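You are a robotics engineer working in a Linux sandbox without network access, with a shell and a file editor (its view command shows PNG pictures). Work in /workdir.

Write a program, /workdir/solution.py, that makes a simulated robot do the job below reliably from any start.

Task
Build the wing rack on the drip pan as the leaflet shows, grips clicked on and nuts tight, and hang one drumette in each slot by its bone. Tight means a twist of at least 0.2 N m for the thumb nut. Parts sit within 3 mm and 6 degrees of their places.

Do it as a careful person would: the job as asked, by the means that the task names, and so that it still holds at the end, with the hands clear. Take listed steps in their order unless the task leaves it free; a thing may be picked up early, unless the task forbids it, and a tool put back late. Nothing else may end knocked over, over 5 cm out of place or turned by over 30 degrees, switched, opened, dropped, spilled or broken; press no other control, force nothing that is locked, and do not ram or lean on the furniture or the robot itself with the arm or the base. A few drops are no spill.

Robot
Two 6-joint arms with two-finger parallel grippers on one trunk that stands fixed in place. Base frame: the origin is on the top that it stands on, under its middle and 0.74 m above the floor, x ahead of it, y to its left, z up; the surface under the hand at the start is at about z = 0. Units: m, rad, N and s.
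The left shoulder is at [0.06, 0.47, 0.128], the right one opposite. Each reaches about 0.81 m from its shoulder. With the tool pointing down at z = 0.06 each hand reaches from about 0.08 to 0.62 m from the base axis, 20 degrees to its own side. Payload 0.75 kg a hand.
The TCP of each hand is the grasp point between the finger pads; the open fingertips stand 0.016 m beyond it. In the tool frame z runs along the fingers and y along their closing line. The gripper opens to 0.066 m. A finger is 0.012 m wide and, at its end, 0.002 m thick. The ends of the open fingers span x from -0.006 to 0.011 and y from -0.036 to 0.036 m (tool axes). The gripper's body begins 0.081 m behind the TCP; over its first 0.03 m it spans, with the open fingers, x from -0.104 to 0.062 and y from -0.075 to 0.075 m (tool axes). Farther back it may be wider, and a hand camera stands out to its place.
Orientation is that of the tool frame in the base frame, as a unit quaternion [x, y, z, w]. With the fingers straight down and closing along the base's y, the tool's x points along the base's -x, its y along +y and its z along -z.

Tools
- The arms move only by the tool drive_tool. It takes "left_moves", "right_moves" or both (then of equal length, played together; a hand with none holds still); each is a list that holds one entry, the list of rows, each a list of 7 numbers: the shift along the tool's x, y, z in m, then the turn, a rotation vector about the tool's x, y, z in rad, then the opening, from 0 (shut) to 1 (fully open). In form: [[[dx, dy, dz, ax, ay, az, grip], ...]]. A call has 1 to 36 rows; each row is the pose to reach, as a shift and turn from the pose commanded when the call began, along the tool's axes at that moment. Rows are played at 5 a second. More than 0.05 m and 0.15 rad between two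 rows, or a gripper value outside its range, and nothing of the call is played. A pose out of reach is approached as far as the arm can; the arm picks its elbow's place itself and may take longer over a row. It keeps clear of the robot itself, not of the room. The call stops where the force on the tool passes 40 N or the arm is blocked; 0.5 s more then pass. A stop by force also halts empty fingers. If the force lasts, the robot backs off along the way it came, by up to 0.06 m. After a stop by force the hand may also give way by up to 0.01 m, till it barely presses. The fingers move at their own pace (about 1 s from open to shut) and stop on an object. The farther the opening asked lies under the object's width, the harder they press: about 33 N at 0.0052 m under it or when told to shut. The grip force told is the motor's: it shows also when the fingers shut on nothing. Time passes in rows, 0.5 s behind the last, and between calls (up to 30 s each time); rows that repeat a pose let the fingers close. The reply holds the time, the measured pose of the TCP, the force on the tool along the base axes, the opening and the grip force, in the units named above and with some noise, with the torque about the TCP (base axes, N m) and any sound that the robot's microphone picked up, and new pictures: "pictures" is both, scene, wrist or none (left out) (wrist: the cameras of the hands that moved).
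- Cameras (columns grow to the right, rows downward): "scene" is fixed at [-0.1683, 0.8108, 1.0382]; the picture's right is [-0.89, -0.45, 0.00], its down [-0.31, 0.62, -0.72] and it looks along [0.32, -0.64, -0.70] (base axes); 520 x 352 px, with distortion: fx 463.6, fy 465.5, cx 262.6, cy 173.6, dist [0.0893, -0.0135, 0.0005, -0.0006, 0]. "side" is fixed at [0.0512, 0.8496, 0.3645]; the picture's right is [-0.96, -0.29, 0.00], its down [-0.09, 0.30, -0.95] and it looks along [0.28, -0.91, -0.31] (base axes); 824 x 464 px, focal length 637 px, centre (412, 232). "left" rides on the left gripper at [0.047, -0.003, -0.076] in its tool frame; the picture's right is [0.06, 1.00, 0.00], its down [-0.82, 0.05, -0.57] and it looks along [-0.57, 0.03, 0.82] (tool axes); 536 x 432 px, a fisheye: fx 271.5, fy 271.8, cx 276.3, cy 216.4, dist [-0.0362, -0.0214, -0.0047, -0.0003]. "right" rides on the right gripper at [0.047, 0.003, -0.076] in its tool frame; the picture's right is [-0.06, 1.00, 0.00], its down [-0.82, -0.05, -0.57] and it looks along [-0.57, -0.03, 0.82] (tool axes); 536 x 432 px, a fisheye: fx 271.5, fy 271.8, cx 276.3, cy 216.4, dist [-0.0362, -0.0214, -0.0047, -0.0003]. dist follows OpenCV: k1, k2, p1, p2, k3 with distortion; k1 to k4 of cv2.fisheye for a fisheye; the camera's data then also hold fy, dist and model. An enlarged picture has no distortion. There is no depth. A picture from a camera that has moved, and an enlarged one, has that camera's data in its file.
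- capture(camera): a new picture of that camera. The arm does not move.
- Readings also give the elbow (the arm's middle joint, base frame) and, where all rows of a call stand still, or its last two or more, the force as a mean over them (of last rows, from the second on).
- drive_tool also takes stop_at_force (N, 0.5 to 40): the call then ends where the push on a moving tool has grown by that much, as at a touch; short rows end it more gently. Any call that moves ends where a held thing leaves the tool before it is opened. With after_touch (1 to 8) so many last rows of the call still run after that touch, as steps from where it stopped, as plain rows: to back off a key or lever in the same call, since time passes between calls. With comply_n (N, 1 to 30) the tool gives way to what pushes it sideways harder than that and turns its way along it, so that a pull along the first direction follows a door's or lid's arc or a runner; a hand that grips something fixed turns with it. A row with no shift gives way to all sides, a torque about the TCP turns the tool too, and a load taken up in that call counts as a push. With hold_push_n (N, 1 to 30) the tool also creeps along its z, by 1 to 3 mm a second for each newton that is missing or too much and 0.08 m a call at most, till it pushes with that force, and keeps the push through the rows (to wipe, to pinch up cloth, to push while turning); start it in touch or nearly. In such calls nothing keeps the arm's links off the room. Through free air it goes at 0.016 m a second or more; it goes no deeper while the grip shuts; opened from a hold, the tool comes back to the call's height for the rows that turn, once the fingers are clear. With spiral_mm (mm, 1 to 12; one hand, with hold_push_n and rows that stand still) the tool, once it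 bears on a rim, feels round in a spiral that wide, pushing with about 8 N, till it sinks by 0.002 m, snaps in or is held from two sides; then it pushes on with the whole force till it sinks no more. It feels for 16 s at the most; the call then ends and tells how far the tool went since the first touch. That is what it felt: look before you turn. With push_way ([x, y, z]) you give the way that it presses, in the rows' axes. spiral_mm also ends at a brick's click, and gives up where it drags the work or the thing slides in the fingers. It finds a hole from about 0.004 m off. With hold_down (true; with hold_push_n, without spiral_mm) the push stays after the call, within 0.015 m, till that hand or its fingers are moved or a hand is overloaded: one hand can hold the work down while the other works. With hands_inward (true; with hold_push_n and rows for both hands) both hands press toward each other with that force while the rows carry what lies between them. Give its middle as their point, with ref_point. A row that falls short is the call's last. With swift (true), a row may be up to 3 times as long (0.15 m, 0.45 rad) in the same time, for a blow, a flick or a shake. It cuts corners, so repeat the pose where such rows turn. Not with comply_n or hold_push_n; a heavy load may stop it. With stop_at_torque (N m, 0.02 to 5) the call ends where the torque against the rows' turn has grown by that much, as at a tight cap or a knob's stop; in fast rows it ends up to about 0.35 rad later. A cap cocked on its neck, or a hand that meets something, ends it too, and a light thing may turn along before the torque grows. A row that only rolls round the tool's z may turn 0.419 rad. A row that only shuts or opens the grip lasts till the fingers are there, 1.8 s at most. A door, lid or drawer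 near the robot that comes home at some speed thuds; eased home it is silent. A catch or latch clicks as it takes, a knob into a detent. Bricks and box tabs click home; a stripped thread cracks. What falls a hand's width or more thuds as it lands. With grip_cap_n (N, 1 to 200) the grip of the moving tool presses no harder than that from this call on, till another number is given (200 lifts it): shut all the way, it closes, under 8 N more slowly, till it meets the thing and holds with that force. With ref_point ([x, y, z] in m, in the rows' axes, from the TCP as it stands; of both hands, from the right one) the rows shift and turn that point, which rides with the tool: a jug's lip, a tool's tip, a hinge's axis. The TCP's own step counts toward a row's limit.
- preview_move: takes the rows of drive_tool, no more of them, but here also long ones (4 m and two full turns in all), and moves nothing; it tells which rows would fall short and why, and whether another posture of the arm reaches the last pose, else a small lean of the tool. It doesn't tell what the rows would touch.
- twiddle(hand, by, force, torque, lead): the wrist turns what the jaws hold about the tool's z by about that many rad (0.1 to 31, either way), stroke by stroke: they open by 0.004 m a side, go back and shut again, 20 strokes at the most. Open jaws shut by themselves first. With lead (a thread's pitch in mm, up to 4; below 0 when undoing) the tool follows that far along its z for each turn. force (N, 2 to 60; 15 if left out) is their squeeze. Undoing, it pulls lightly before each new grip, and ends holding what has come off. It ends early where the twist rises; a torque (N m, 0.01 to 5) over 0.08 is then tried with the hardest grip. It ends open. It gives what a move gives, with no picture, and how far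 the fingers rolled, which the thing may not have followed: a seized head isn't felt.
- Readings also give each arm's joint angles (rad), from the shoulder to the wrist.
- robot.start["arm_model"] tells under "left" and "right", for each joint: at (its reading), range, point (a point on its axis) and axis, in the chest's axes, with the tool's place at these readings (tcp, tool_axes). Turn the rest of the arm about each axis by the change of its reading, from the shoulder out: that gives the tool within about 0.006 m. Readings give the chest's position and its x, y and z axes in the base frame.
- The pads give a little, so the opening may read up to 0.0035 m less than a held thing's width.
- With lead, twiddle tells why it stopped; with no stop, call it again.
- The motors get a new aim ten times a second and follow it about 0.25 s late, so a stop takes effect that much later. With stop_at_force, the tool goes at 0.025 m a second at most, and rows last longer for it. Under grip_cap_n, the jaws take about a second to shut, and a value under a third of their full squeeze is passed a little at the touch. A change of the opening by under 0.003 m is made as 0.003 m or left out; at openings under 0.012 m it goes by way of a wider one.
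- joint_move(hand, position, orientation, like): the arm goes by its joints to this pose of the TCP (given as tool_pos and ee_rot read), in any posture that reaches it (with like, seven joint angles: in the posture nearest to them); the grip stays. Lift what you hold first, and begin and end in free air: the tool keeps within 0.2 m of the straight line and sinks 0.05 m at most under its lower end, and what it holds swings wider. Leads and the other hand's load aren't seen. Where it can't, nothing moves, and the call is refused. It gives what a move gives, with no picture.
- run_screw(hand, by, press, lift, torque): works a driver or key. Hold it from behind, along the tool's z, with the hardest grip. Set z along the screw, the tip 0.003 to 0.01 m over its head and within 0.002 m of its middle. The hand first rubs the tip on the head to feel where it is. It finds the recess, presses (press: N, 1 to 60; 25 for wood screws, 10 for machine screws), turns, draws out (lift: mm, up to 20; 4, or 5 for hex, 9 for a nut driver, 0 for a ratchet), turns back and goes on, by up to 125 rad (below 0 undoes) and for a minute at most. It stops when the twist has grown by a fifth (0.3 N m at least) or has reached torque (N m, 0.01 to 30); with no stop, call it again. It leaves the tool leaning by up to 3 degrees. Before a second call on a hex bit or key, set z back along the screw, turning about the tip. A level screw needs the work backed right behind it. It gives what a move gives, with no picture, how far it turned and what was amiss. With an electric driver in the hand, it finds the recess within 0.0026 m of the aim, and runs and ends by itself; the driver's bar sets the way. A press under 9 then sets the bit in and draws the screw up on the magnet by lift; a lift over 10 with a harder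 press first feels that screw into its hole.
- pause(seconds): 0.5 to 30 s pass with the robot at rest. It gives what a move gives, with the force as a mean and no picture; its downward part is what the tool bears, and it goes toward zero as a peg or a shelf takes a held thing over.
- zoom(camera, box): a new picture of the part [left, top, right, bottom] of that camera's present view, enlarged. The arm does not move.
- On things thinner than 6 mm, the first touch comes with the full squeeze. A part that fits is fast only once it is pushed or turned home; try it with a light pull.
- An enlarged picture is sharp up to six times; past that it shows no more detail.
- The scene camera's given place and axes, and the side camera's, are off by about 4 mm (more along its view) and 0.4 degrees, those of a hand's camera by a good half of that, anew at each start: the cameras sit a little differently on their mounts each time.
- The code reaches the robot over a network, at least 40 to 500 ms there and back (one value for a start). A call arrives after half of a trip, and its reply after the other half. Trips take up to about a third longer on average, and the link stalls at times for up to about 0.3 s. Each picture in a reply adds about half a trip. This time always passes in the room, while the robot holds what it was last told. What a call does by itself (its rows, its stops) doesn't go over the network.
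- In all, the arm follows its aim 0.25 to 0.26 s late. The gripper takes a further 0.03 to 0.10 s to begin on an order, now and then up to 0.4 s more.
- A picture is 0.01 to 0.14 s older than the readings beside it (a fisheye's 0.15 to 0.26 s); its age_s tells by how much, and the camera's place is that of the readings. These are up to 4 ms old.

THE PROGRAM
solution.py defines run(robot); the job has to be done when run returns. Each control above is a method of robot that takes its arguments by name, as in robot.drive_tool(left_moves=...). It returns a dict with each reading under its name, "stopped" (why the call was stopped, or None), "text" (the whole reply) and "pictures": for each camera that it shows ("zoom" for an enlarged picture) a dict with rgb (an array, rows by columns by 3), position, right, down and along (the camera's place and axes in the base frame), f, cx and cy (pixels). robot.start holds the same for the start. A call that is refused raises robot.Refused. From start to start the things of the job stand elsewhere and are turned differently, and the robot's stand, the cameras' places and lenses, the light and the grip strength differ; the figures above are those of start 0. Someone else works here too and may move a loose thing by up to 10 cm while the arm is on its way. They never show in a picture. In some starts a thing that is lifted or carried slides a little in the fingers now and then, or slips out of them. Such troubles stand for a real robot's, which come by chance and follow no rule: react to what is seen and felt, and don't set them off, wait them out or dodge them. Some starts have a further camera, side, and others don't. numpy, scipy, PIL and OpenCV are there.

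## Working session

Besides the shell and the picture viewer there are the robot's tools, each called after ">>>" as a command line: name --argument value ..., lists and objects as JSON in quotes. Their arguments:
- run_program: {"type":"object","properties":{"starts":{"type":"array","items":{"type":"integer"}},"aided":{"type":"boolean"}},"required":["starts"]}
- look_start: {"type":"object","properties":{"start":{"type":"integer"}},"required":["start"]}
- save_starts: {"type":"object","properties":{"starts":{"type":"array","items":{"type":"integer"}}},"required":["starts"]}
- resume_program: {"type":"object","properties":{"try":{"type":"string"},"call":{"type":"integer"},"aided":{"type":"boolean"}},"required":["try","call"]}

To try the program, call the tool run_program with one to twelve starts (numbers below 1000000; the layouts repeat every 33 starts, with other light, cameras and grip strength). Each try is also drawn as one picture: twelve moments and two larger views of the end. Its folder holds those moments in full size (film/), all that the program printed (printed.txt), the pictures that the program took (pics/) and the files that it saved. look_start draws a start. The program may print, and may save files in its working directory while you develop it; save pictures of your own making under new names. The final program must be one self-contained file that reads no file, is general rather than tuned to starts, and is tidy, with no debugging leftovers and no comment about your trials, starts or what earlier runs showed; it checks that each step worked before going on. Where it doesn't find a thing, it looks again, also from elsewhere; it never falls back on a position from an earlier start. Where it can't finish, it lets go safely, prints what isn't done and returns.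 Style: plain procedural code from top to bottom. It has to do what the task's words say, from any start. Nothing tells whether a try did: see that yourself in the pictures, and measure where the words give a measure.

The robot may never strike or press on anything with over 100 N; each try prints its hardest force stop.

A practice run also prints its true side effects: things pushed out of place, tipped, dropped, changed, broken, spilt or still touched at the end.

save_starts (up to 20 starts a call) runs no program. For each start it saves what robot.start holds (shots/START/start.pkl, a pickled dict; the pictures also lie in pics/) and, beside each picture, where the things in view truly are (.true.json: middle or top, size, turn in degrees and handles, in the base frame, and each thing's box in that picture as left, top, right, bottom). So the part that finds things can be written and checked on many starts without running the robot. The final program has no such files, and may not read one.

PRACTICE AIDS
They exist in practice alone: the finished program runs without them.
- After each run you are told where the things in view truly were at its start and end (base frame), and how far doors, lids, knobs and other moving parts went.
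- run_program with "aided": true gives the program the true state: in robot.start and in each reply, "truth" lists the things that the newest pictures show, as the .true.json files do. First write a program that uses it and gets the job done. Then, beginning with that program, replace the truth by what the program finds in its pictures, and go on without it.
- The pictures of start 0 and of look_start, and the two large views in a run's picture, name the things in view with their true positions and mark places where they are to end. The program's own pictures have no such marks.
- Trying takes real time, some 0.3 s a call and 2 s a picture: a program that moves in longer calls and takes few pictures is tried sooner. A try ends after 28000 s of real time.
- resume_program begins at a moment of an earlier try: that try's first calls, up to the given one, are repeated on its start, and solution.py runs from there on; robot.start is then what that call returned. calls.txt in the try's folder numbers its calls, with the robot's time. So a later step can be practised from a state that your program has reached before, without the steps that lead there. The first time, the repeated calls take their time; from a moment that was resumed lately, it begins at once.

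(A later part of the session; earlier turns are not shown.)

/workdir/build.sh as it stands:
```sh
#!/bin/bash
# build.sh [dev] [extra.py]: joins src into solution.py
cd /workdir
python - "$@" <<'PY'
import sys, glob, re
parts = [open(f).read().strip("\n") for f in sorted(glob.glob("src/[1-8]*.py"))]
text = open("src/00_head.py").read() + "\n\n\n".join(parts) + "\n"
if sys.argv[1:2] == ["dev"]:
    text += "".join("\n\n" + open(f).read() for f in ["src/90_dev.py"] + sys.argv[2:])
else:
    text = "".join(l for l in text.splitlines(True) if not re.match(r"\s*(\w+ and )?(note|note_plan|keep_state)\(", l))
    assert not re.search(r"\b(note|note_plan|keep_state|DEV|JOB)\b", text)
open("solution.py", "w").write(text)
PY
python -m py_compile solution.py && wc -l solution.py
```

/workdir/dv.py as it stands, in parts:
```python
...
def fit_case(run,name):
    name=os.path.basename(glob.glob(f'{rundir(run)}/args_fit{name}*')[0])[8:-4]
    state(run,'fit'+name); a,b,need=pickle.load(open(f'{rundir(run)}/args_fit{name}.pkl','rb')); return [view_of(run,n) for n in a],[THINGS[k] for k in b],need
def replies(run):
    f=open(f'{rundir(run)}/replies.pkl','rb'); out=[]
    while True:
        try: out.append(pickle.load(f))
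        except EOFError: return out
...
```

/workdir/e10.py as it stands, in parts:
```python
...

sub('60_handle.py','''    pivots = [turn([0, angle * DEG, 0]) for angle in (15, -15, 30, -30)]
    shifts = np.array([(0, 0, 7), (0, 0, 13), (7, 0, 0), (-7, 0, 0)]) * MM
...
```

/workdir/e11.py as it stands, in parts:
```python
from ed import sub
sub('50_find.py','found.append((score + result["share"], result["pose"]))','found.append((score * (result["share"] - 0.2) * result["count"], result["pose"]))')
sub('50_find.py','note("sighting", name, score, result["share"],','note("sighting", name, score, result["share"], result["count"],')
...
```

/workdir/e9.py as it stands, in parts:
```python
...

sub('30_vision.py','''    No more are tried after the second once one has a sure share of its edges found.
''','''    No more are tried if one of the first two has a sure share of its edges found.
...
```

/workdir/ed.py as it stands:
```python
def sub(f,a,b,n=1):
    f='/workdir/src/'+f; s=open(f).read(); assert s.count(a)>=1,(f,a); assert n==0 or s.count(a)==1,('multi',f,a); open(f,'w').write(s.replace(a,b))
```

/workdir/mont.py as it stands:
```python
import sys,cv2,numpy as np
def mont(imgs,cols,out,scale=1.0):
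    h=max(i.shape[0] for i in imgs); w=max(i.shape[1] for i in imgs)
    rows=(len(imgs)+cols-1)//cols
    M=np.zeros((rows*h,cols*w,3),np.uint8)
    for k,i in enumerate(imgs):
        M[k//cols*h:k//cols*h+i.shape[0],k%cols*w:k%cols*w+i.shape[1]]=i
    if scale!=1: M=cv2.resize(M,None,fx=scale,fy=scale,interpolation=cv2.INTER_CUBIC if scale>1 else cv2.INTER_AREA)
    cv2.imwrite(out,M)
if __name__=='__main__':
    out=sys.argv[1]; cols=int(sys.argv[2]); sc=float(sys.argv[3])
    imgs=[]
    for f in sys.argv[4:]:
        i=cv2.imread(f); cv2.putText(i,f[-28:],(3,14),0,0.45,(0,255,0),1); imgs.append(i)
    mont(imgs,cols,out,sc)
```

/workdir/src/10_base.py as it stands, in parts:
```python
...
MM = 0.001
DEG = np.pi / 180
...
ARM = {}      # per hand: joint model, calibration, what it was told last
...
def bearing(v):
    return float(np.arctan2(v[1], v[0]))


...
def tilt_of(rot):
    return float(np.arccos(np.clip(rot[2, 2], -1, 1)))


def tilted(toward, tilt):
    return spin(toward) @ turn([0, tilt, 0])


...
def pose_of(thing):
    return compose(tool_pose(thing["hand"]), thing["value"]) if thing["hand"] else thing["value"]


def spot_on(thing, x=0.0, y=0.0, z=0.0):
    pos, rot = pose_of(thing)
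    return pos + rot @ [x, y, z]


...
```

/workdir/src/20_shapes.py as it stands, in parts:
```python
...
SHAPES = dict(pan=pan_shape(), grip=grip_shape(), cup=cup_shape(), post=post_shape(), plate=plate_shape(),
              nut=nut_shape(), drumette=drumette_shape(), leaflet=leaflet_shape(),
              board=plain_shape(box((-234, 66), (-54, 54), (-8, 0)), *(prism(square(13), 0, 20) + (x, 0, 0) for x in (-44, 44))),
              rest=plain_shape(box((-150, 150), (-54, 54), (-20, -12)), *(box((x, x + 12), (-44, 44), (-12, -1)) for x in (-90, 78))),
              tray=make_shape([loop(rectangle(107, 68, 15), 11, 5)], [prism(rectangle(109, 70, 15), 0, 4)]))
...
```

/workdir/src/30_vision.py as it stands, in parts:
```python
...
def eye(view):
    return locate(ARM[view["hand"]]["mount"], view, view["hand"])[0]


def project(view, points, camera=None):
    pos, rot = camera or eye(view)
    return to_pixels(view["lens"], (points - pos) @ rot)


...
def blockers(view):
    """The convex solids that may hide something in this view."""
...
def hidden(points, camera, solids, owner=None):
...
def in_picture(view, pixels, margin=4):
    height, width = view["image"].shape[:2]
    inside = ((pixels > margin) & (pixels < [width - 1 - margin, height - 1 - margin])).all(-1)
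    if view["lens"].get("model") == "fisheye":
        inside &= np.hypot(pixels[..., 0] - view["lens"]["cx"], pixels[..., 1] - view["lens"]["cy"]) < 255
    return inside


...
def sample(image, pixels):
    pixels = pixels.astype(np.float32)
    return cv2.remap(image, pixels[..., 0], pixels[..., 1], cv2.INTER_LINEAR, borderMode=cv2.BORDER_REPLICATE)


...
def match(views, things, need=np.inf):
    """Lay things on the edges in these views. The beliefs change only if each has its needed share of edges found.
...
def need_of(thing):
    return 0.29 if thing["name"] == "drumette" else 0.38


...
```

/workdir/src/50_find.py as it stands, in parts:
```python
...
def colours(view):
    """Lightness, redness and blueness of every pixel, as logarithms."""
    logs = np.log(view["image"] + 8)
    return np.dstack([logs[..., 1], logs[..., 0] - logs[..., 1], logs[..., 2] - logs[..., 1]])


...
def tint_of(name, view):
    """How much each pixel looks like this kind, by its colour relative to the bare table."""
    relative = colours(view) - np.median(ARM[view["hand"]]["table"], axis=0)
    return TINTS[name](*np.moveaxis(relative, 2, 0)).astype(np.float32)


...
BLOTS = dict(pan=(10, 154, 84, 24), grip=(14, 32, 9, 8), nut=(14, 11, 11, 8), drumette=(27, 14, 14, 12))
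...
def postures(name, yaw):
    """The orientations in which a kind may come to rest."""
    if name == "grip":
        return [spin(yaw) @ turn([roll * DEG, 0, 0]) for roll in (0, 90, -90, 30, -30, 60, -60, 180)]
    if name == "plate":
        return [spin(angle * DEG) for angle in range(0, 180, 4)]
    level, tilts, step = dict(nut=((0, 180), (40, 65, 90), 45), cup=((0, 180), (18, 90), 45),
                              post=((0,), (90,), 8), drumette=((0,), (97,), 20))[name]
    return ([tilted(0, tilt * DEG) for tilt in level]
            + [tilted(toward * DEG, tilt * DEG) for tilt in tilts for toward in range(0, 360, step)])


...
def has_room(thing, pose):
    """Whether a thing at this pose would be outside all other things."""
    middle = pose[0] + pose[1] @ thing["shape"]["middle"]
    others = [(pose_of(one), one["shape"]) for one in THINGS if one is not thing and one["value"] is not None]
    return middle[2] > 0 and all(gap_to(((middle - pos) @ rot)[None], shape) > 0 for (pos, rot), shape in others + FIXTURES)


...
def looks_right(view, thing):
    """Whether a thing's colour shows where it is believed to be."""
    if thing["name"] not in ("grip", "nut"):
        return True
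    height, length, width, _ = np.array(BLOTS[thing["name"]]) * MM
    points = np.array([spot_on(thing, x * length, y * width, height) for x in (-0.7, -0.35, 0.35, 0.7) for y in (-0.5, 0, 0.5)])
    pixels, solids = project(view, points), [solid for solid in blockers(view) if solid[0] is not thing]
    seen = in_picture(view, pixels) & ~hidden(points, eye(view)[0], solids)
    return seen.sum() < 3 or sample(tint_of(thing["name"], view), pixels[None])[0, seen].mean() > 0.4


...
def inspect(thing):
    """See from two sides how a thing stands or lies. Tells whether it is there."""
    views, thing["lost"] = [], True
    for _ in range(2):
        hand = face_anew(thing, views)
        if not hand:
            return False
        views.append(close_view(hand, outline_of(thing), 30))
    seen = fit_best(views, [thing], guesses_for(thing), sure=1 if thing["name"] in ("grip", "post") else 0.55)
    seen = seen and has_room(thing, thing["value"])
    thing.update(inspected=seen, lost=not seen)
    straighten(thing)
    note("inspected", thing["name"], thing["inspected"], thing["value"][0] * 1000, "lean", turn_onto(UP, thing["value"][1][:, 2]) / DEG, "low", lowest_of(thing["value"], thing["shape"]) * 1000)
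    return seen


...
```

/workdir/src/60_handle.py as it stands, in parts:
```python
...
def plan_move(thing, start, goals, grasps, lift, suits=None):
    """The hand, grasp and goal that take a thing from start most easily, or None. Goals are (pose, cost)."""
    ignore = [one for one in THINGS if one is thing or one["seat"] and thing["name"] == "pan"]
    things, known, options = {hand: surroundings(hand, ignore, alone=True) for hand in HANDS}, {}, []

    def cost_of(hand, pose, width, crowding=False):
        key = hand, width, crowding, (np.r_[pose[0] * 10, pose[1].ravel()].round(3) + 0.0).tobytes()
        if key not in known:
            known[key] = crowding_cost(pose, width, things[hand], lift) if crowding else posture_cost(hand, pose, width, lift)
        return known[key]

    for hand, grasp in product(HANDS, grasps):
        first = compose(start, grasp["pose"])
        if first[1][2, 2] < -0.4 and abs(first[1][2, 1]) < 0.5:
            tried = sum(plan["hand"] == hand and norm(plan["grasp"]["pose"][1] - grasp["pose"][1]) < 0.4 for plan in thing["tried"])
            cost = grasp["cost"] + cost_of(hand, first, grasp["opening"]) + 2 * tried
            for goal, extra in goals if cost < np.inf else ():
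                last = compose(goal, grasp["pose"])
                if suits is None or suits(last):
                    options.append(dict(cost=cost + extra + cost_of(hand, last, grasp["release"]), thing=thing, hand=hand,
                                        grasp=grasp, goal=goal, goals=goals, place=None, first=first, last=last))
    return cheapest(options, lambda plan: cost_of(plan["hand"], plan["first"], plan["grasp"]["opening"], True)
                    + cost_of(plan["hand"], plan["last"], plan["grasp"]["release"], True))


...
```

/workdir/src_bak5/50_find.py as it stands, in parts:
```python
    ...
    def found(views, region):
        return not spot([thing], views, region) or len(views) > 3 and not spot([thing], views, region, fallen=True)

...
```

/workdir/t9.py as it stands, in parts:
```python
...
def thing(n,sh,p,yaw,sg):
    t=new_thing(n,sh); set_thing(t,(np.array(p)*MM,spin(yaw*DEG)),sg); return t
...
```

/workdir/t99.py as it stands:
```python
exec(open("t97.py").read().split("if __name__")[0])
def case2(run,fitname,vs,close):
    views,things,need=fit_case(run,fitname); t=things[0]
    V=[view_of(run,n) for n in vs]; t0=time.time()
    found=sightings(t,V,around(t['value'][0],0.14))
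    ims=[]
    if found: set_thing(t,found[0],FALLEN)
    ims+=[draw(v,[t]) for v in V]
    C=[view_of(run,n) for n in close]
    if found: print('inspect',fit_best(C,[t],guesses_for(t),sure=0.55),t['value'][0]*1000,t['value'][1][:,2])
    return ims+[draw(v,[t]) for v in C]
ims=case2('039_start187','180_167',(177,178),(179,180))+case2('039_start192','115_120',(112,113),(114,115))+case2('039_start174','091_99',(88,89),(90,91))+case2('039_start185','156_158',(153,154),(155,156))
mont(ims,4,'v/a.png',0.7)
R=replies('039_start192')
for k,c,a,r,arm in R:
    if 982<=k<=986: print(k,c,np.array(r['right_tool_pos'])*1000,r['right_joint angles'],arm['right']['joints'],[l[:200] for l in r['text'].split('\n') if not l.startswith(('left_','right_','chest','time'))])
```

View /workdir/v/a.png

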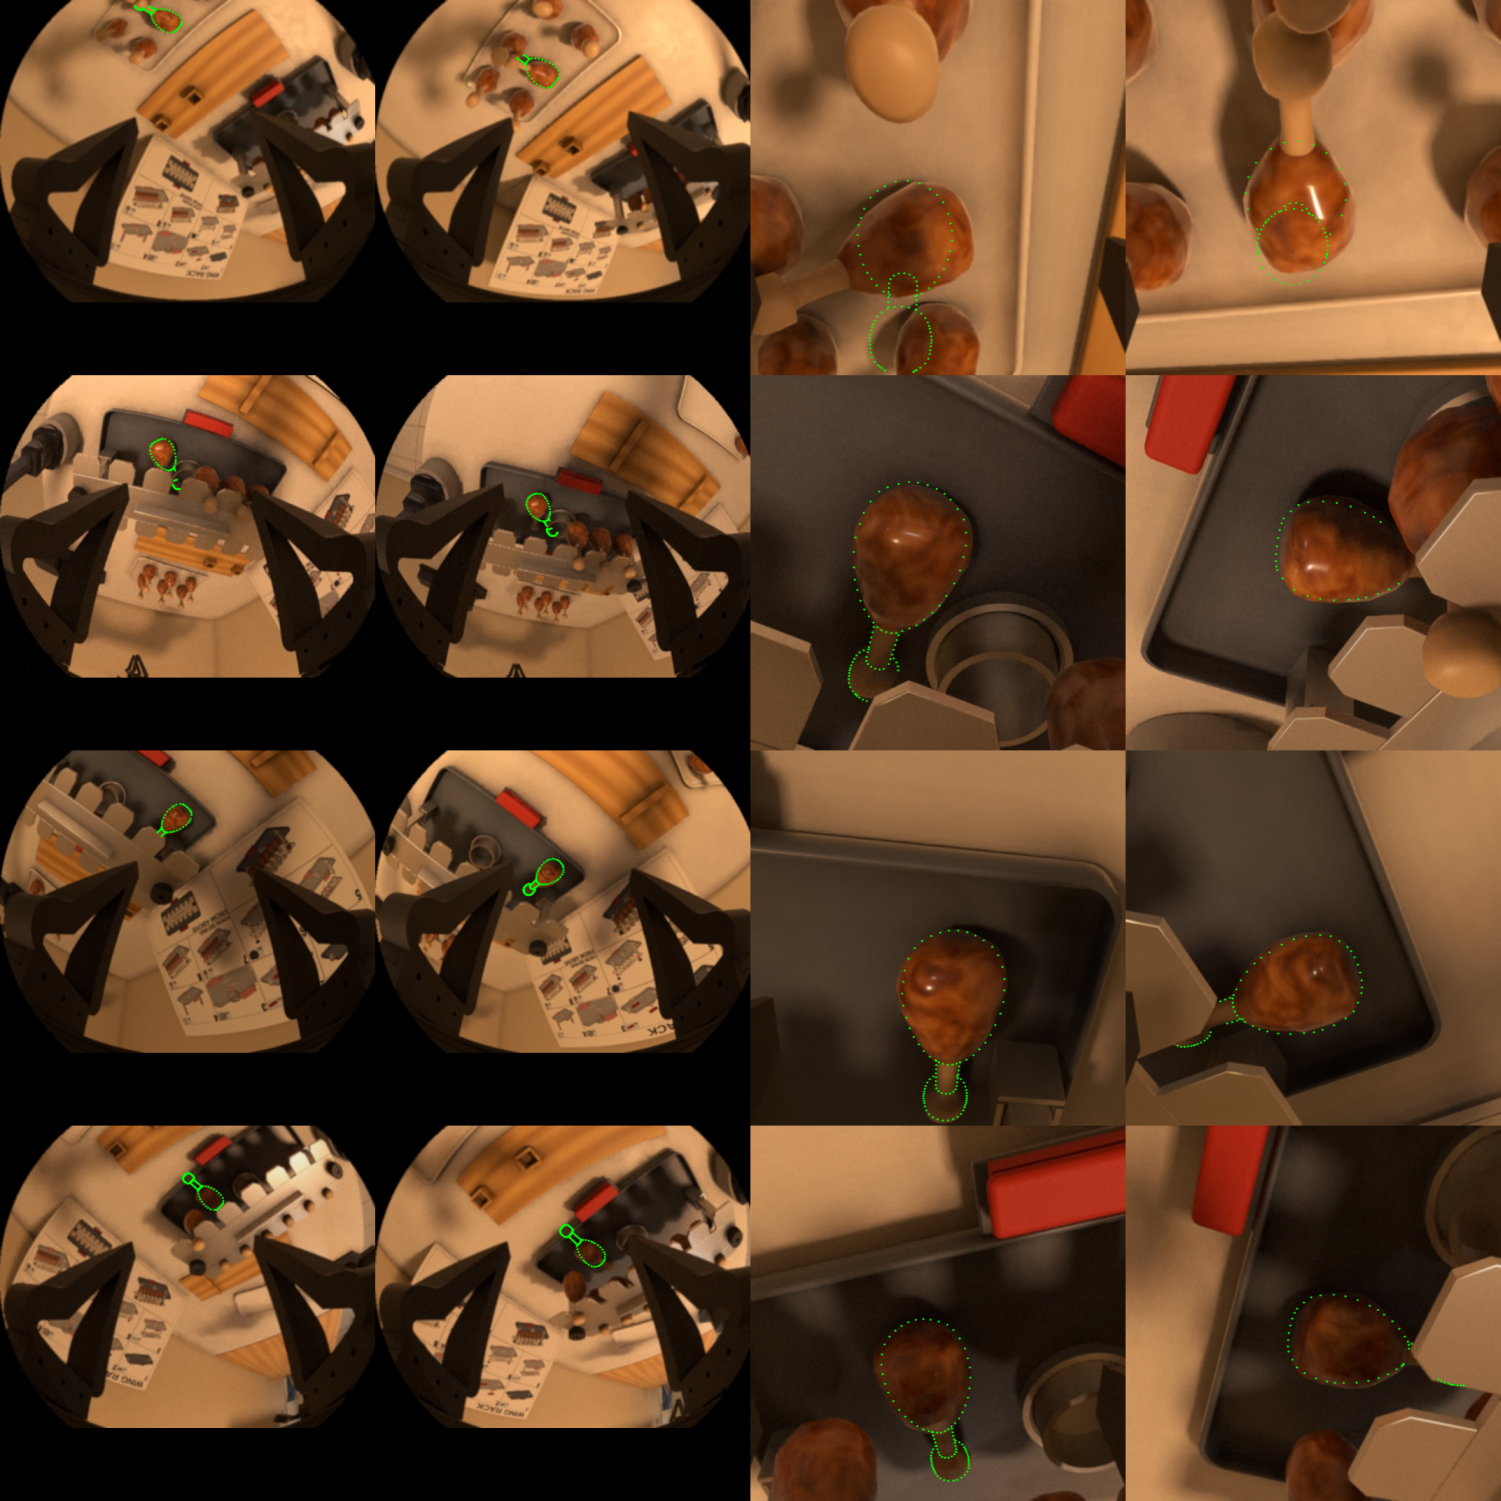

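```bash
cd /workdir; cat > /tmp/p.py <<'EOF'
from ed import sub
sub('50_find.py', 'drumette=((0,), (97,), 20))[name]', 'drumette=((0,), (55, 97), 24))[name]')
sub('30_vision.py', '''    return 0.29 if thing["name"] == "drumette" else 0.38''', '''    """The share of its edges that has to be found. A drumette's meat is less regular than its bone."""
    return 0.38 if thing["name"] != "drumette" else 0.29 if tilt_of(pose_of(thing)[1]) < 30 * DEG else 0.23''')
sub('50_find.py', '''    if thing["name"] not in ("grip", "nut"):
        return True
    height, length, width, _ = np.array(BLOTS[thing["name"]]) * MM
''', '''    if thing["name"] not in ("grip", "nut") and (thing["name"] != "drumette" or tilt_of(pose_of(thing)[1]) < 30 * DEG):
        return True
    height, length, width, _ = np.array(BLOTS[thing["name"]]) * MM
''')
sub('50_find.py', '''    seen = seen and has_room(thing, thing["value"])
''', '''    seen = seen and has_room(thing, thing["value"]) and any(looks_right(view, thing) for view in views)
''')
sub('60_handle.py', '''grasp["opening"]) + 2 * tried''', '''grasp["opening"]) + tried * (tried + 1)''')
EOF
PYTHONPATH=. python /tmp/p.py; cat >> t99.py <<'EOF'
EOF
sed -i 's/^R=replies.*$/R=[]/; s/t\[.value.\]\[1\]\[:,2\])$/t["value"][1][:,2],[looks_right(v,t) for v in C])/' t99.py; python t99.py | cut -c1-200
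cat > t100.py <<'EOF'
exec(open("dv.py").read())
DEV['log']=open(os.devnull,'w')
import re
n=0;bad=0
for run in sorted(os.listdir('runs')):
    if run[:3] not in ('041','038','039'): continue
    L=open(f'runs/{run}/log.txt').read().split('\n')
    last=None
    for l in L:
        w=l.split()
        if len(w)>4 and w[2]=='fit': last=w[3]
        if len(w)>4 and w[2]=='inspected' and w[4]=='True' and w[3] in('grip','nut','drumette'):
            views,things,need=fit_case(run,last); match(views,things,np.array([0.1])); ok=[looks_right(v,things[0]) for v in views]; n+=1
            if not all(ok): print(run,last,w[3],ok)
print(n)
EOF
python t100.py
```

```text
 888 1473.2 sighting drumette 0.62 0.55 167 [ 288.72 -248.57   16.52] lean [56.32 -1.22  0.  ]
 888 1473.2 best drumette 14 of 33 first 0.13 -18 top [(14, 0.35, 10), (1, 0.34, 9), (15, 0.33, 6)]
inspect True [ 288.11 -247.84   17.81] [-0.01 -0.82  0.57] [np.True_, np.True_]
 533  965.2 sighting drumette 0.52 0.38 203 [178.12  50.95   8.22] lean [21.09 51.57 -0.  ]
 533  965.2 best drumette 30 of 33 first 0.22 -5 top [(30, 0.36, 9), (31, 0.26, -3), (0, 0.22, -5)]
inspect True [191.21  57.21  24.82] [ 0.28 -0.96 -0.1 ] [np.True_, np.False_]
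 444  811.1 sighting drumette 0.47 0.35 156 [351.08 115.18  20.  ] lean [ 50.33 -28.11   0.  ]
 444  811.1 best drumette 29 of 33 first 0.14 -16 top [(29, 0.37, 13), (30, 0.37, 12), (15, 0.2, -8)]
inspect True [346.35 113.51  24.74] [-0.01 -0.99 -0.15] [np.False_, np.False_]
 705 1269.7 sighting drumette 0.74 0.36 223 [324.62  21.88  29.21] lean [97.46 36.58 -0.  ]
 705 1269.7 sighting drumette 0.31 0.46 67 [ 313.71 -172.15    6.49] lean [  0.25 -11.32   0.  ]
 705 1269.7 best drumette 22 of 33 first 0.21 -7 top [(22, 0.34, 7), (13, 0.28, -3), (25, 0.26, -4)]
inspect True [335.56 -22.16  27.25] [-0.15  0.98 -0.13] [np.True_, np.True_]
039_start174 072_83 nut [np.True_, np.False_]
039_start187 092_92 nut [np.True_, np.False_]
039_start192 075_84 nut [np.True_, np.False_]
039_start192 268_169 drumette [np.True_, np.False_]
041_start194 070_82 nut [np.True_, np.False_]
041_start195 082_94 nut [np.True_, np.False_]
041_start196 072_83 nut [np.True_, np.False_]
041_start197 070_82 nut [np.True_, np.False_]
041_start219 072_84 nut [np.True_, np.False_]
041_start220 074_83 nut [np.True_, np.False_]
041_start220 076_84 nut [np.True_, np.False_]
041_start221 068_80 nut [np.True_, np.False_]
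041_start223 070_82 nut [np.True_, np.False_]
132
```

```bash
cd /workdir; cat > t101.py <<'EOF'
exec(open("dv.py").read())
DEV['log']=open(os.devnull,'w')
def rel(view,thing):
    points=np.array([spot_on(thing,x*.014,y*.014,.027) for x in (-0.7,-0.35,0.35,0.7) for y in (-0.5,0,0.5)])
    pixels,solids=project(view,points),[s for s in blockers(view) if s[0] is not thing]
    seen=in_picture(view,pixels)&~hidden(points,eye(view)[0],solids)
    r=sample((colours(view)-np.median(ARM[view['hand']]['table'],axis=0)).astype(np.float32),pixels[None])[0,seen]
    return np.r_[np.median(r,0),np.median(r[:,1]+r[:,2]),sample(tint_of('drumette',view),pixels[None])[0,seen].mean()] if len(r) else None
for run in sorted(os.listdir('runs')):
    if run[:3] not in ('041','038'): continue
    names=[w[3] for w in map(str.split,open(f'runs/{run}/log.txt')) if len(w)>5 and w[2]=='fit' and w[4]=='drumette' and w[-1]!='REJECTED']
    out=[]
    for n in names[12::9]:
        views,things,need=fit_case(run,n)
        out+=[r for r in [rel(views[-1],things[0])] if r is not None]
    if out: print(run,np.median(out,0),np.min(out,0)[[1,3,4]])
for run,n in(('039_start174','091_99'),('039_start192','115_120')):
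    views,things,need=fit_case(run,n); t=things[0]; t['shape']=SHAPES['drumette']
    p,z=((346.35,113.5,24.7),(-0.01,-0.99,-0.15)) if '174' in run else ((191.2,57.2,24.8),(0.28,-0.96,-0.1))
    t['value']=np.array(p)*MM,tilted(bearing(z),np.arccos(z[2])); print([rel(v,t) for v in views])
EOF
python t101.py
```

```text
038_start171 [-0.83  0.28 -0.37 -0.04  0.47] [ 0.22 -0.13  0.21]
038_start173 [-0.75  0.37 -0.39 -0.04  0.55] [ 0.25 -0.12  0.34]
038_start175 [-0.81  0.4  -0.41 -0.07  0.59] [ 0.3  -0.11  0.47]
038_start177 [-0.76  0.33 -0.25 -0.02  0.55] [ 0.14 -0.04  0.33]
038_start178 [-0.83  0.31 -0.4  -0.09  0.48] [ 0.28 -0.14  0.36]
038_start179 [-0.9   0.37 -0.41 -0.06  0.58] [ 0.12 -0.14  0.39]
038_start180 [-0.77  0.35 -0.36 -0.05  0.59] [ 0.21 -0.12  0.28]
038_start184 [-0.79  0.36 -0.37 -0.06  0.52] [ 0.22 -0.11  0.25]
041_start194 [-0.86  0.36 -0.38 -0.04  0.53] [ 0.27 -0.12  0.4 ]
041_start195 [-0.85  0.39 -0.38 -0.08  0.52] [ 0.21 -0.14  0.19]
041_start196 [-0.94  0.36 -0.35 -0.09  0.5 ] [ 0.24 -0.11  0.43]
041_start197 [-0.8   0.31 -0.39 -0.06  0.44] [ 0.23 -0.15  0.35]
041_start219 [-1.03  0.35 -0.38 -0.08  0.53] [ 0.29 -0.12  0.43]
041_start220 [-0.85  0.4  -0.45 -0.08  0.6 ] [ 0.29 -0.14  0.44]
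041_start221 [-0.86  0.32 -0.43 -0.08  0.53] [ 0.24 -0.13  0.3 ]
041_start223 [-0.87  0.38 -0.36 -0.06  0.51] [ 0.25 -0.12  0.44]
041_start224 [-0.91  0.38 -0.43 -0.09  0.6 ] [ 0.33 -0.11  0.41]
041_start226 [-0.92  0.37 -0.38 -0.06  0.55] [ 0.28 -0.1   0.39]
[array([-0.82,  0.45, -0.65, -0.22,  0.32], dtype=float32), array([-0.93,  0.46, -0.69, -0.25,  0.27], dtype=float32)]
[array([-1.28,  0.49, -0.64, -0.16,  0.61], dtype=float32), array([-1.03,  0.44, -0.65, -0.19,  0.39], dtype=float32)]
```

```bash
cd /workdir; cat > /tmp/p.py <<'EOF'
from ed import sub
sub('50_find.py', '''    if thing["name"] not in ("grip", "nut") and (thing["name"] != "drumette" or tilt_of(pose_of(thing)[1]) < 30 * DEG):
        return True
''', '''    least = dict(grip=0.4, nut=0.4, drumette=0.12 * (tilt_of(pose_of(thing)[1]) > 30 * DEG)).get(thing["name"])
    if not least:
        return True
''')
sub('50_find.py', '''pixels[None])[0, seen].mean() > 0.4''', '''pixels[None])[0, seen].mean() > least''')
EOF
PYTHONPATH=. python /tmp/p.py; sed -i 's/^P_ASSEMBLY, P_DRUMETTE, SHARE = .*/P_ASSEMBLY, P_DRUMETTE, SHARE = 0.3, 0.45, 0.45/' x.py; ./build.sh dev x.py; cp -r src src_bak8
```

```text
2639 solution.py
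```

>>> run_program --starts '[231,232,233,234,235,236,237,238,239]'

```text
start 231: the program ran to its end; ended at 2106 s after 985 calls; force stops 0; side effects: none; picture: runs/042_start231/film.png
truly, at the start (base frame, m): drip pan middle [0.373, -0.04, 0.019], turned -90.0 degrees; steam cup middle [0.094, -0.151, 0.014], turned -116.0 degrees; rack post middle [0.416, -0.235, 0.07], turned -93.0 degrees; rack post middle [0.504, -0.24, 0.07], turned -93.0 degrees; slotted rack plate middle [0.321, 0.145, 0.03], turned -90.0 degrees; glazed drumette middle [0.192, 0.358, 0.047], turned 104.0 degrees; glazed drumette middle [0.207, 0.298, 0.047], turned 171.0 degrees; glazed drumette middle [0.256, 0.374, 0.047], turned -122.0 degrees; glazed drumette middle [0.272, 0.314, 0.047], turned -55.0 degrees; glazed drumette middle [0.321, 0.391, 0.047], turned 12.0 degrees; glazed drumette middle [0.336, 0.331, 0.047], turned 79.0 degrees; glazed drumette middle [0.285, -0.425, 0.047], turned 144.0 degrees; glazed drumette middle [0.309, -0.482, 0.047], turned -149.0 degrees; glazed drumette middle [0.346, -0.4, 0.047], turned -82.0 degrees; glazed drumette middle [0.371, -0.456, 0.047], turned -15.0 degrees; glazed drumette middle [0.407, -0.373, 0.047], turned 52.0 degrees
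truly, at the end (base frame, m): drip pan middle [0.26, -0.042, 0.019], turned -88.0 degrees; steam cup middle [0.259, -0.042, 0.018], turned -84.0 degrees; rack post middle [0.124, -0.048, 0.066], turned 2.0 degrees; rack post middle [0.396, -0.038, 0.066], turned 2.0 degrees; slotted rack plate middle [0.259, -0.042, 0.121], turned -88.0 degrees; glazed drumette middle [0.153, -0.017, 0.088], turned 4.0 degrees; glazed drumette middle [0.278, -0.012, 0.088], turned -114.0 degrees; glazed drumette middle [0.237, -0.014, 0.088], turned -179.0 degrees; glazed drumette middle [0.364, -0.009, 0.088], turned -58.0 degrees; glazed drumette middle [0.195, -0.016, 0.088], turned -61.0 degrees; glazed drumette middle [0.321, -0.009, 0.088], turned 36.0 degrees; glazed drumette middle [0.324, -0.068, 0.088], turned -7.0 degrees; glazed drumette middle [0.199, -0.073, 0.088], turned -60.0 degrees; glazed drumette middle [0.365, -0.067, 0.088], turned -8.0 degrees; glazed drumette middle [0.241, -0.071, 0.088], turned 76.0 degrees; glazed drumette middle [0.283, -0.069, 0.088], turned 66.0 degrees

start 232: the program ran to its end; ended at 2341 s after 1099 calls; force stops 3, the hardest at 54 N; side effects: none; picture: runs/042_start232/film.png
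truly, at the start (base frame, m): drip pan middle [0.324, -0.033, 0.019], turned -90.0 degrees; steam cup middle [0.161, -0.364, 0.014], turned -89.0 degrees; rack post middle [0.361, -0.226, 0.07], turned -92.0 degrees; rack post middle [0.449, -0.229, 0.07], turned -92.0 degrees; slotted rack plate middle [0.281, 0.165, 0.03], turned -91.0 degrees; glazed drumette middle [0.243, 0.361, 0.047], turned 105.0 degrees; glazed drumette middle [0.258, 0.301, 0.047], turned 172.0 degrees; glazed drumette middle [0.307, 0.377, 0.047], turned -121.0 degrees; glazed drumette middle [0.323, 0.317, 0.047], turned -54.0 degrees; glazed drumette middle [0.371, 0.394, 0.047], turned 13.0 degrees; glazed drumette middle [0.387, 0.335, 0.047], turned 80.0 degrees; glazed drumette middle [0.284, -0.4, 0.047], turned 119.0 degrees; glazed drumette middle [0.282, -0.463, 0.047], turned -174.0 degrees; glazed drumette middle [0.35, -0.404, 0.047], turned -107.0 degrees; glazed drumette middle [0.348, -0.465, 0.047], turned -40.0 degrees; glazed drumette middle [0.417, -0.405, 0.047], turned 27.0 degrees
truly, at the end (base frame, m): drip pan middle [0.255, -0.034, 0.019], turned -87.0 degrees; steam cup middle [0.254, -0.035, 0.018], turned -177.0 degrees; rack post middle [0.119, -0.04, 0.066], turned 2.0 degrees; rack post middle [0.391, -0.028, 0.066], turned 2.0 degrees; slotted rack plate middle [0.255, -0.033, 0.121], turned -88.0 degrees; glazed drumette middle [0.317, -0.001, 0.088], turned 93.0 degrees; glazed drumette middle [0.359, 0.001, 0.088], turned 178.0 degrees; glazed drumette middle [0.273, -0.003, 0.088], turned -145.0 degrees; glazed drumette middle [0.317, -0.011, 0.018], turned -40.0 degrees; glazed drumette middle [0.233, -0.005, 0.088], turned -29.0 degrees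; glazed drumette middle [0.19, -0.007, 0.088], turned 37.0 degrees; glazed drumette middle [0.275, -0.063, 0.088], turned 163.0 degrees; glazed drumette middle [0.149, -0.066, 0.088], turned 179.0 degrees; glazed drumette middle [0.36, -0.058, 0.088], turned -8.0 degrees; glazed drumette middle [0.236, -0.067, 0.088], turned 66.0 degrees; glazed drumette middle [0.386, -0.339, 0.015], turned -96.0 degrees
FAILED left drumette 6
FAILED right drumette 2

start 233: the program ran to its end; ended at 1995 s after 1073 calls; force stops 2, the hardest at 53 N; side effects: none; picture: runs/042_start233/film.png
truly, at the start (base frame, m): drip pan middle [0.373, 0.01, 0.019], turned -90.0 degrees; steam cup middle [0.182, -0.161, 0.018], turned -54.0 degrees; rack post middle [0.394, -0.184, 0.07], turned -86.0 degrees; rack post middle [0.482, -0.178, 0.07], turned -86.0 degrees; slotted rack plate middle [0.327, 0.213, 0.03], turned -90.0 degrees; glazed drumette middle [0.307, 0.398, 0.047], turned 100.0 degrees; glazed drumette middle [0.318, 0.336, 0.047], turned 167.0 degrees; glazed drumette middle [0.372, 0.408, 0.047], turned -126.0 degrees; glazed drumette middle [0.383, 0.347, 0.047], turned -59.0 degrees; glazed drumette middle [0.438, 0.42, 0.047], turned 8.0 degrees; glazed drumette middle [0.448, 0.36, 0.047], turned 75.0 degrees; glazed drumette middle [0.242, -0.325, 0.047], turned 116.0 degrees; glazed drumette middle [0.236, -0.388, 0.047], turned -177.0 degrees; glazed drumette middle [0.308, -0.332, 0.047], turned -110.0 degrees; glazed drumette middle [0.303, -0.394, 0.047], turned -43.0 degrees; glazed drumette middle [0.374, -0.337, 0.047], turned 24.0 degrees
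truly, at the end (base frame, m): drip pan middle [0.246, 0.043, 0.019], turned -90.0 degrees; steam cup middle [0.246, 0.044, 0.018], turned -89.0 degrees; rack post middle [0.382, 0.043, 0.066], turned 0.0 degrees; rack post middle [0.11, 0.043, 0.066], turned 0.0 degrees; slotted rack plate middle [0.247, 0.043, 0.121], turned -90.0 degrees; glazed drumette middle [0.227, 0.072, 0.088], turned 1.0 degrees; glazed drumette middle [0.351, 0.073, 0.088], turned 118.0 degrees; glazed drumette middle [0.184, 0.073, 0.088], turned -176.0 degrees; glazed drumette middle [0.309, 0.072, 0.088], turned -120.0 degrees; glazed drumette middle [0.141, 0.072, 0.088], turned -89.0 degrees; glazed drumette middle [0.268, 0.073, 0.088], turned 11.0 degrees; glazed drumette middle [0.31, 0.014, 0.088], turned 91.0 degrees; glazed drumette middle [0.267, 0.014, 0.088], turned -117.0 degrees; glazed drumette middle [0.351, 0.014, 0.088], turned -58.0 degrees; glazed drumette middle [0.187, -0.121, 0.015], turned -2.0 degrees; glazed drumette middle [0.224, 0.015, 0.088], turned 89.0 degrees
FAILED right drumette 5
FAILED right drumette 6

start 234: the program ran to its end; ended at 2140 s after 983 calls; force stops 0; side effects: none; picture: runs/042_start234/film.png
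truly, at the start (base frame, m): drip pan middle [0.292, 0.058, 0.019], turned -95.0 degrees; steam cup middle [0.001, -0.153, 0.014], turned 80.0 degrees; rack post middle [0.363, -0.135, 0.07], turned -90.0 degrees; rack post middle [0.451, -0.135, 0.07], turned -90.0 degrees; slotted rack plate middle [0.323, 0.255, 0.03], turned -90.0 degrees; glazed drumette middle [0.217, 0.465, 0.047], turned 79.0 degrees; glazed drumette middle [0.205, 0.404, 0.047], turned 146.0 degrees; glazed drumette middle [0.282, 0.452, 0.047], turned -147.0 degrees; glazed drumette middle [0.271, 0.391, 0.047], turned -80.0 degrees; glazed drumette middle [0.348, 0.44, 0.047], turned -13.0 degrees; glazed drumette middle [0.336, 0.38, 0.047], turned 54.0 degrees; glazed drumette middle [0.222, -0.258, 0.047], turned 121.0 degrees; glazed drumette middle [0.222, -0.321, 0.047], turned -172.0 degrees; glazed drumette middle [0.288, -0.259, 0.047], turned -105.0 degrees; glazed drumette middle [0.289, -0.321, 0.047], turned -38.0 degrees; glazed drumette middle [0.355, -0.259, 0.047], turned 29.0 degrees
truly, at the end (base frame, m): drip pan middle [0.248, 0.063, 0.019], turned -94.0 degrees; steam cup middle [0.248, 0.063, 0.018], turned 77.0 degrees; rack post middle [0.113, 0.072, 0.066], turned -94.0 degrees; rack post middle [0.384, 0.054, 0.066], turned -4.0 degrees; slotted rack plate middle [0.248, 0.064, 0.121], turned -94.0 degrees; glazed drumette middle [0.189, 0.097, 0.088], turned -35.0 degrees; glazed drumette middle [0.146, 0.101, 0.088], turned 175.0 degrees; glazed drumette middle [0.229, 0.095, 0.088], turned 146.0 degrees; glazed drumette middle [0.313, 0.089, 0.088], turned -157.0 degrees; glazed drumette middle [0.271, 0.092, 0.088], turned -116.0 degrees; glazed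 drumette middle [0.355, 0.086, 0.088], turned -9.0 degrees; glazed drumette middle [0.141, 0.043, 0.088], turned -17.0 degrees; glazed drumette middle [0.266, 0.035, 0.088], turned 177.0 degrees; glazed drumette middle [0.35, 0.028, 0.088], turned -34.0 degrees; glazed drumette middle [0.183, 0.04, 0.088], turned -36.0 degrees; glazed drumette middle [0.309, 0.031, 0.088], turned 57.0 degrees

start 235: the program ran to its end; ended at 3417 s after 1973 calls; force stops 1, the hardest at 53 N; side effects: none; picture: runs/042_start235/film.png
truly, at the start (base frame, m): drip pan middle [0.373, 0.06, 0.019], turned -90.0 degrees; steam cup middle [0.355, -0.467, 0.014], turned -63.0 degrees; rack post middle [0.364, -0.141, 0.07], turned -90.0 degrees; rack post middle [0.452, -0.141, 0.07], turned -90.0 degrees; slotted rack plate middle [0.362, 0.247, 0.03], turned -90.0 degrees; glazed drumette middle [0.226, 0.467, 0.047], turned 77.0 degrees; glazed drumette middle [0.212, 0.407, 0.047], turned 144.0 degrees; glazed drumette middle [0.29, 0.452, 0.047], turned -149.0 degrees; glazed drumette middle [0.277, 0.391, 0.047], turned -82.0 degrees; glazed drumette middle [0.356, 0.438, 0.047], turned -15.0 degrees; glazed drumette middle [0.342, 0.378, 0.047], turned 52.0 degrees; glazed drumette middle [0.248, -0.261, 0.047], turned 124.0 degrees; glazed drumette middle [0.251, -0.324, 0.047], turned -169.0 degrees; glazed drumette middle [0.315, -0.259, 0.047], turned -102.0 degrees; glazed drumette middle [0.318, -0.321, 0.047], turned -35.0 degrees; glazed drumette middle [0.381, -0.255, 0.047], turned 32.0 degrees
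truly, at the end (base frame, m): drip pan middle [0.252, 0.05, 0.019], turned -92.0 degrees; steam cup middle [0.252, 0.05, 0.018], turned 26.0 degrees; rack post middle [0.116, 0.055, 0.066], turned -92.0 degrees; rack post middle [0.388, 0.044, 0.066], turned -2.0 degrees; slotted rack plate middle [0.252, 0.05, 0.122], turned -92.0 degrees; glazed drumette middle [0.227, 0.467, 0.047], turned 66.0 degrees; glazed drumette middle [0.273, 0.075, 0.086], turned 113.0 degrees; glazed drumette middle [0.231, 0.078, 0.086], turned 175.0 degrees; glazed drumette middle [0.357, 0.072, 0.086], turned -120.0 degrees; glazed drumette middle [0.284, 0.166, 0.042], turned -72.0 degrees; glazed drumette middle [0.317, 0.073, 0.086], turned -21.0 degrees; glazed drumette middle [0.248, -0.261, 0.047], turned 124.0 degrees; glazed drumette middle [0.251, -0.324, 0.047], turned -169.0 degrees; glazed drumette middle [0.314, -0.259, 0.047], turned -103.0 degrees; glazed drumette middle [0.318, -0.321, 0.047], turned -35.0 degrees; glazed drumette middle [0.379, -0.253, 0.047], turned 31.0 degrees
FAILED left drumette 5
FAILED left drumette 6
FAILED right drumette 1
FAILED right drumette 2
FAILED right drumette 3
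FAILED right drumette 4
FAILED right drumette 5
FAILED right drumette 6

start 236: the program ran to its end; ended at 1806 s after 1071 calls; force stops 0; side effects: none; picture: runs/042_start236/film.png
truly, at the start (base frame, m): drip pan middle [0.316, 0.069, 0.019], turned -92.0 degrees; steam cup middle [0.108, 0.036, 0.014], turned 60.0 degrees; rack post middle [0.34, -0.16, 0.07], turned -83.0 degrees; rack post middle [0.427, -0.15, 0.07], turned -83.0 degrees; slotted rack plate middle [0.323, 0.255, 0.03], turned -90.0 degrees; glazed drumette middle [0.33, 0.499, 0.047], turned 64.0 degrees; glazed drumette middle [0.303, 0.443, 0.047], turned 131.0 degrees; glazed drumette middle [0.389, 0.47, 0.047], turned -162.0 degrees; glazed drumette middle [0.362, 0.414, 0.047], turned -95.0 degrees; glazed drumette middle [0.449, 0.441, 0.047], turned -28.0 degrees; glazed drumette middle [0.422, 0.386, 0.047], turned 39.0 degrees; glazed drumette middle [0.26, -0.303, 0.047], turned 125.0 degrees; glazed drumette middle [0.264, -0.365, 0.047], turned -168.0 degrees; glazed drumette middle [0.326, -0.299, 0.047], turned -101.0 degrees; glazed drumette middle [0.33, -0.361, 0.047], turned -34.0 degrees; glazed drumette middle [0.392, -0.294, 0.047], turned 33.0 degrees
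truly, at the end (base frame, m): drip pan middle [0.248, 0.058, 0.019], turned -94.0 degrees; steam cup middle [0.248, 0.058, 0.018], turned 26.0 degrees; rack post middle [0.112, 0.066, 0.066], turned -4.0 degrees; rack post middle [0.383, 0.048, 0.066], turned -4.0 degrees; slotted rack plate middle [0.247, 0.058, 0.121], turned -94.0 degrees; glazed drumette middle [0.188, 0.093, 0.088], turned -4.0 degrees; glazed drumette middle [0.313, 0.085, 0.088], turned 52.0 degrees; glazed drumette middle [0.229, 0.09, 0.088], turned 59.0 degrees; glazed drumette middle [0.354, 0.08, 0.088], turned 171.0 degrees; glazed drumette middle [0.27, 0.087, 0.088], turned -66.0 degrees; glazed drumette middle [0.145, 0.096, 0.088], turned -121.0 degrees; glazed drumette middle [0.307, 0.026, 0.088], turned 116.0 degrees; glazed drumette middle [0.264, 0.028, 0.088], turned -121.0 degrees; glazed drumette middle [0.139, 0.037, 0.088], turned 84.0 degrees; glazed drumette middle [0.223, 0.031, 0.088], turned -13.0 degrees; glazed drumette middle [0.349, 0.023, 0.088], turned 81.0 degrees

start 237: the program ran to its end; ended at 744 s after 357 calls; force stops 0; side effects: none; picture: runs/042_start237/film.png
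truly, at the start (base frame, m): drip pan middle [0.324, 0.069, 0.019], turned -92.0 degrees; steam cup middle [0.094, -0.205, 0.014], turned 147.0 degrees; rack post middle [0.413, -0.135, 0.07], turned -90.0 degrees; rack post middle [0.501, -0.135, 0.07], turned -90.0 degrees; slotted rack plate middle [0.361, 0.279, 0.03], turned -90.0 degrees; glazed drumette middle [0.245, 0.467, 0.047], turned 97.0 degrees; glazed drumette middle [0.252, 0.405, 0.047], turned 164.0 degrees; glazed drumette middle [0.31, 0.474, 0.047], turned -129.0 degrees; glazed drumette middle [0.318, 0.412, 0.047], turned -62.0 degrees; glazed drumette middle [0.376, 0.482, 0.047], turned 5.0 degrees; glazed drumette middle [0.383, 0.421, 0.047], turned 72.0 degrees; glazed drumette middle [0.282, -0.257, 0.047], turned 119.0 degrees; glazed drumette middle [0.279, -0.319, 0.047], turned -174.0 degrees; glazed drumette middle [0.348, -0.261, 0.047], turned -107.0 degrees; glazed drumette middle [0.346, -0.322, 0.047], turned -40.0 degrees; glazed drumette middle [0.415, -0.263, 0.047], turned 27.0 degrees
truly, at the end (base frame, m): drip pan middle [0.324, 0.068, 0.019], turned -92.0 degrees; steam cup middle [0.192, -0.066, 0.023], turned -42.0 degrees; rack post middle [0.422, -0.135, 0.07], turned -91.0 degrees; rack post middle [0.509, -0.136, 0.07], turned -91.0 degrees; slotted rack plate middle [0.361, 0.279, 0.03], turned -90.0 degrees; glazed drumette middle [0.245, 0.467, 0.047], turned 97.0 degrees; glazed drumette middle [0.252, 0.405, 0.047], turned 164.0 degrees; glazed drumette middle [0.31, 0.474, 0.047], turned -129.0 degrees; glazed drumette middle [0.318, 0.412, 0.047], turned -62.0 degrees; glazed drumette middle [0.376, 0.482, 0.047], turned 5.0 degrees; glazed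 drumette middle [0.383, 0.421, 0.047], turned 72.0 degrees; glazed drumette middle [0.282, -0.257, 0.047], turned 119.0 degrees; glazed drumette middle [0.279, -0.319, 0.047], turned -174.0 degrees; glazed drumette middle [0.348, -0.261, 0.047], turned -107.0 degrees; glazed drumette middle [0.346, -0.322, 0.047], turned -40.0 degrees; glazed drumette middle [0.415, -0.263, 0.047], turned 27.0 degrees
FAILED steam cup

start 238: the program ran to its end; ended at 2086 s after 1179 calls; force stops 5, the hardest at 50 N; side effects: none; picture: runs/042_start238/film.png
truly, at the start (base frame, m): drip pan middle [0.373, 0.06, 0.019], turned -90.0 degrees; steam cup middle [0.13, -0.154, 0.014], turned -155.0 degrees; rack post middle [0.413, -0.135, 0.07], turned -90.0 degrees; rack post middle [0.501, -0.135, 0.07], turned -90.0 degrees; slotted rack plate middle [0.344, 0.263, 0.03], turned -86.0 degrees; glazed drumette middle [0.325, 0.455, 0.047], turned 108.0 degrees; glazed drumette middle [0.344, 0.395, 0.047], turned 175.0 degrees; glazed drumette middle [0.388, 0.474, 0.047], turned -118.0 degrees; glazed drumette middle [0.408, 0.415, 0.047], turned -51.0 degrees; glazed drumette middle [0.452, 0.494, 0.047], turned 16.0 degrees; glazed drumette middle [0.47, 0.436, 0.047], turned 83.0 degrees; glazed drumette middle [0.153, -0.274, 0.047], turned 123.0 degrees; glazed drumette middle [0.155, -0.337, 0.047], turned -170.0 degrees; glazed drumette middle [0.22, -0.273, 0.047], turned -103.0 degrees; glazed drumette middle [0.222, -0.335, 0.047], turned -36.0 degrees; glazed drumette middle [0.286, -0.27, 0.047], turned 31.0 degrees
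truly, at the end (base frame, m): drip pan middle [0.246, 0.046, 0.019], turned -92.0 degrees; steam cup middle [0.245, 0.046, 0.018], turned -156.0 degrees; rack post middle [0.11, 0.05, 0.066], turned -92.0 degrees; rack post middle [0.382, 0.041, 0.066], turned -2.0 degrees; slotted rack plate middle [0.246, 0.046, 0.121], turned -92.0 degrees; glazed drumette middle [0.143, 0.079, 0.088], turned 28.0 degrees; glazed drumette middle [0.352, 0.072, 0.088], turned 92.0 degrees; glazed drumette middle [0.226, 0.076, 0.088], turned 147.0 degrees; glazed drumette middle [0.311, 0.073, 0.088], turned -34.0 degrees; glazed drumette middle [0.183, 0.077, 0.088], turned 174.0 degrees; glazed drumette middle [0.269, 0.074, 0.088], turned 23.0 degrees; glazed drumette middle [0.223, 0.019, 0.088], turned 63.0 degrees; glazed drumette middle [0.181, 0.02, 0.088], turned 89.0 degrees; glazed drumette middle [0.307, 0.015, 0.088], turned -120.0 degrees; glazed drumette middle [0.139, 0.021, 0.088], turned 61.0 degrees; glazed drumette middle [0.349, 0.015, 0.088], turned 59.0 degrees

start 239: the program ran to its end; ended at 1806 s after 703 calls; force stops 0; side effects: none; picture: runs/042_start239/film.png
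truly, at the start (base frame, m): drip pan middle [0.373, -0.04, 0.019], turned -90.0 degrees; steam cup middle [0.136, -0.046, 0.014], turned -18.0 degrees; rack post middle [0.39, -0.246, 0.07], turned -89.0 degrees; rack post middle [0.478, -0.245, 0.07], turned -89.0 degrees; slotted rack plate middle [0.375, 0.152, 0.03], turned -90.0 degrees; glazed drumette middle [0.363, 0.34, 0.047], turned 117.0 degrees; glazed drumette middle [0.39, 0.284, 0.047], turned -176.0 degrees; glazed drumette middle [0.422, 0.368, 0.047], turned -109.0 degrees; glazed drumette middle [0.45, 0.313, 0.047], turned -42.0 degrees; glazed drumette middle [0.482, 0.398, 0.047], turned 25.0 degrees; glazed drumette middle [0.509, 0.343, 0.047], turned 92.0 degrees; glazed drumette middle [0.299, -0.381, 0.047], turned 97.0 degrees; glazed drumette middle [0.274, -0.438, 0.047], turned 164.0 degrees; glazed drumette middle [0.359, -0.408, 0.047], turned -129.0 degrees; glazed drumette middle [0.335, -0.465, 0.047], turned -62.0 degrees; glazed drumette middle [0.42, -0.435, 0.047], turned 5.0 degrees
truly, at the end (base frame, m): drip pan middle [0.247, -0.049, 0.019], turned -86.0 degrees; steam cup middle [0.247, -0.048, 0.018], turned -42.0 degrees; rack post middle [0.383, -0.04, 0.066], turned 4.0 degrees; rack post middle [0.112, -0.058, 0.066], turned 4.0 degrees; slotted rack plate middle [0.248, -0.048, 0.121], turned -86.0 degrees; glazed drumette middle [0.363, 0.34, 0.047], turned 117.0 degrees; glazed drumette middle [0.39, 0.284, 0.047], turned -176.0 degrees; glazed drumette middle [0.422, 0.368, 0.047], turned -109.0 degrees; glazed drumette middle [0.45, 0.313, 0.047], turned -42.0 degrees; glazed drumette middle [0.482, 0.398, 0.047], turned 25.0 degrees; glazed drumette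 middle [0.509, 0.343, 0.047], turned 92.0 degrees; glazed drumette middle [0.299, -0.381, 0.047], turned 97.0 degrees; glazed drumette middle [0.274, -0.438, 0.047], turned 164.0 degrees; glazed drumette middle [0.359, -0.408, 0.047], turned -129.0 degrees; glazed drumette middle [0.335, -0.465, 0.047], turned -62.0 degrees; glazed drumette middle [0.42, -0.435, 0.047], turned 5.0 degrees
FAILED nut 1
```

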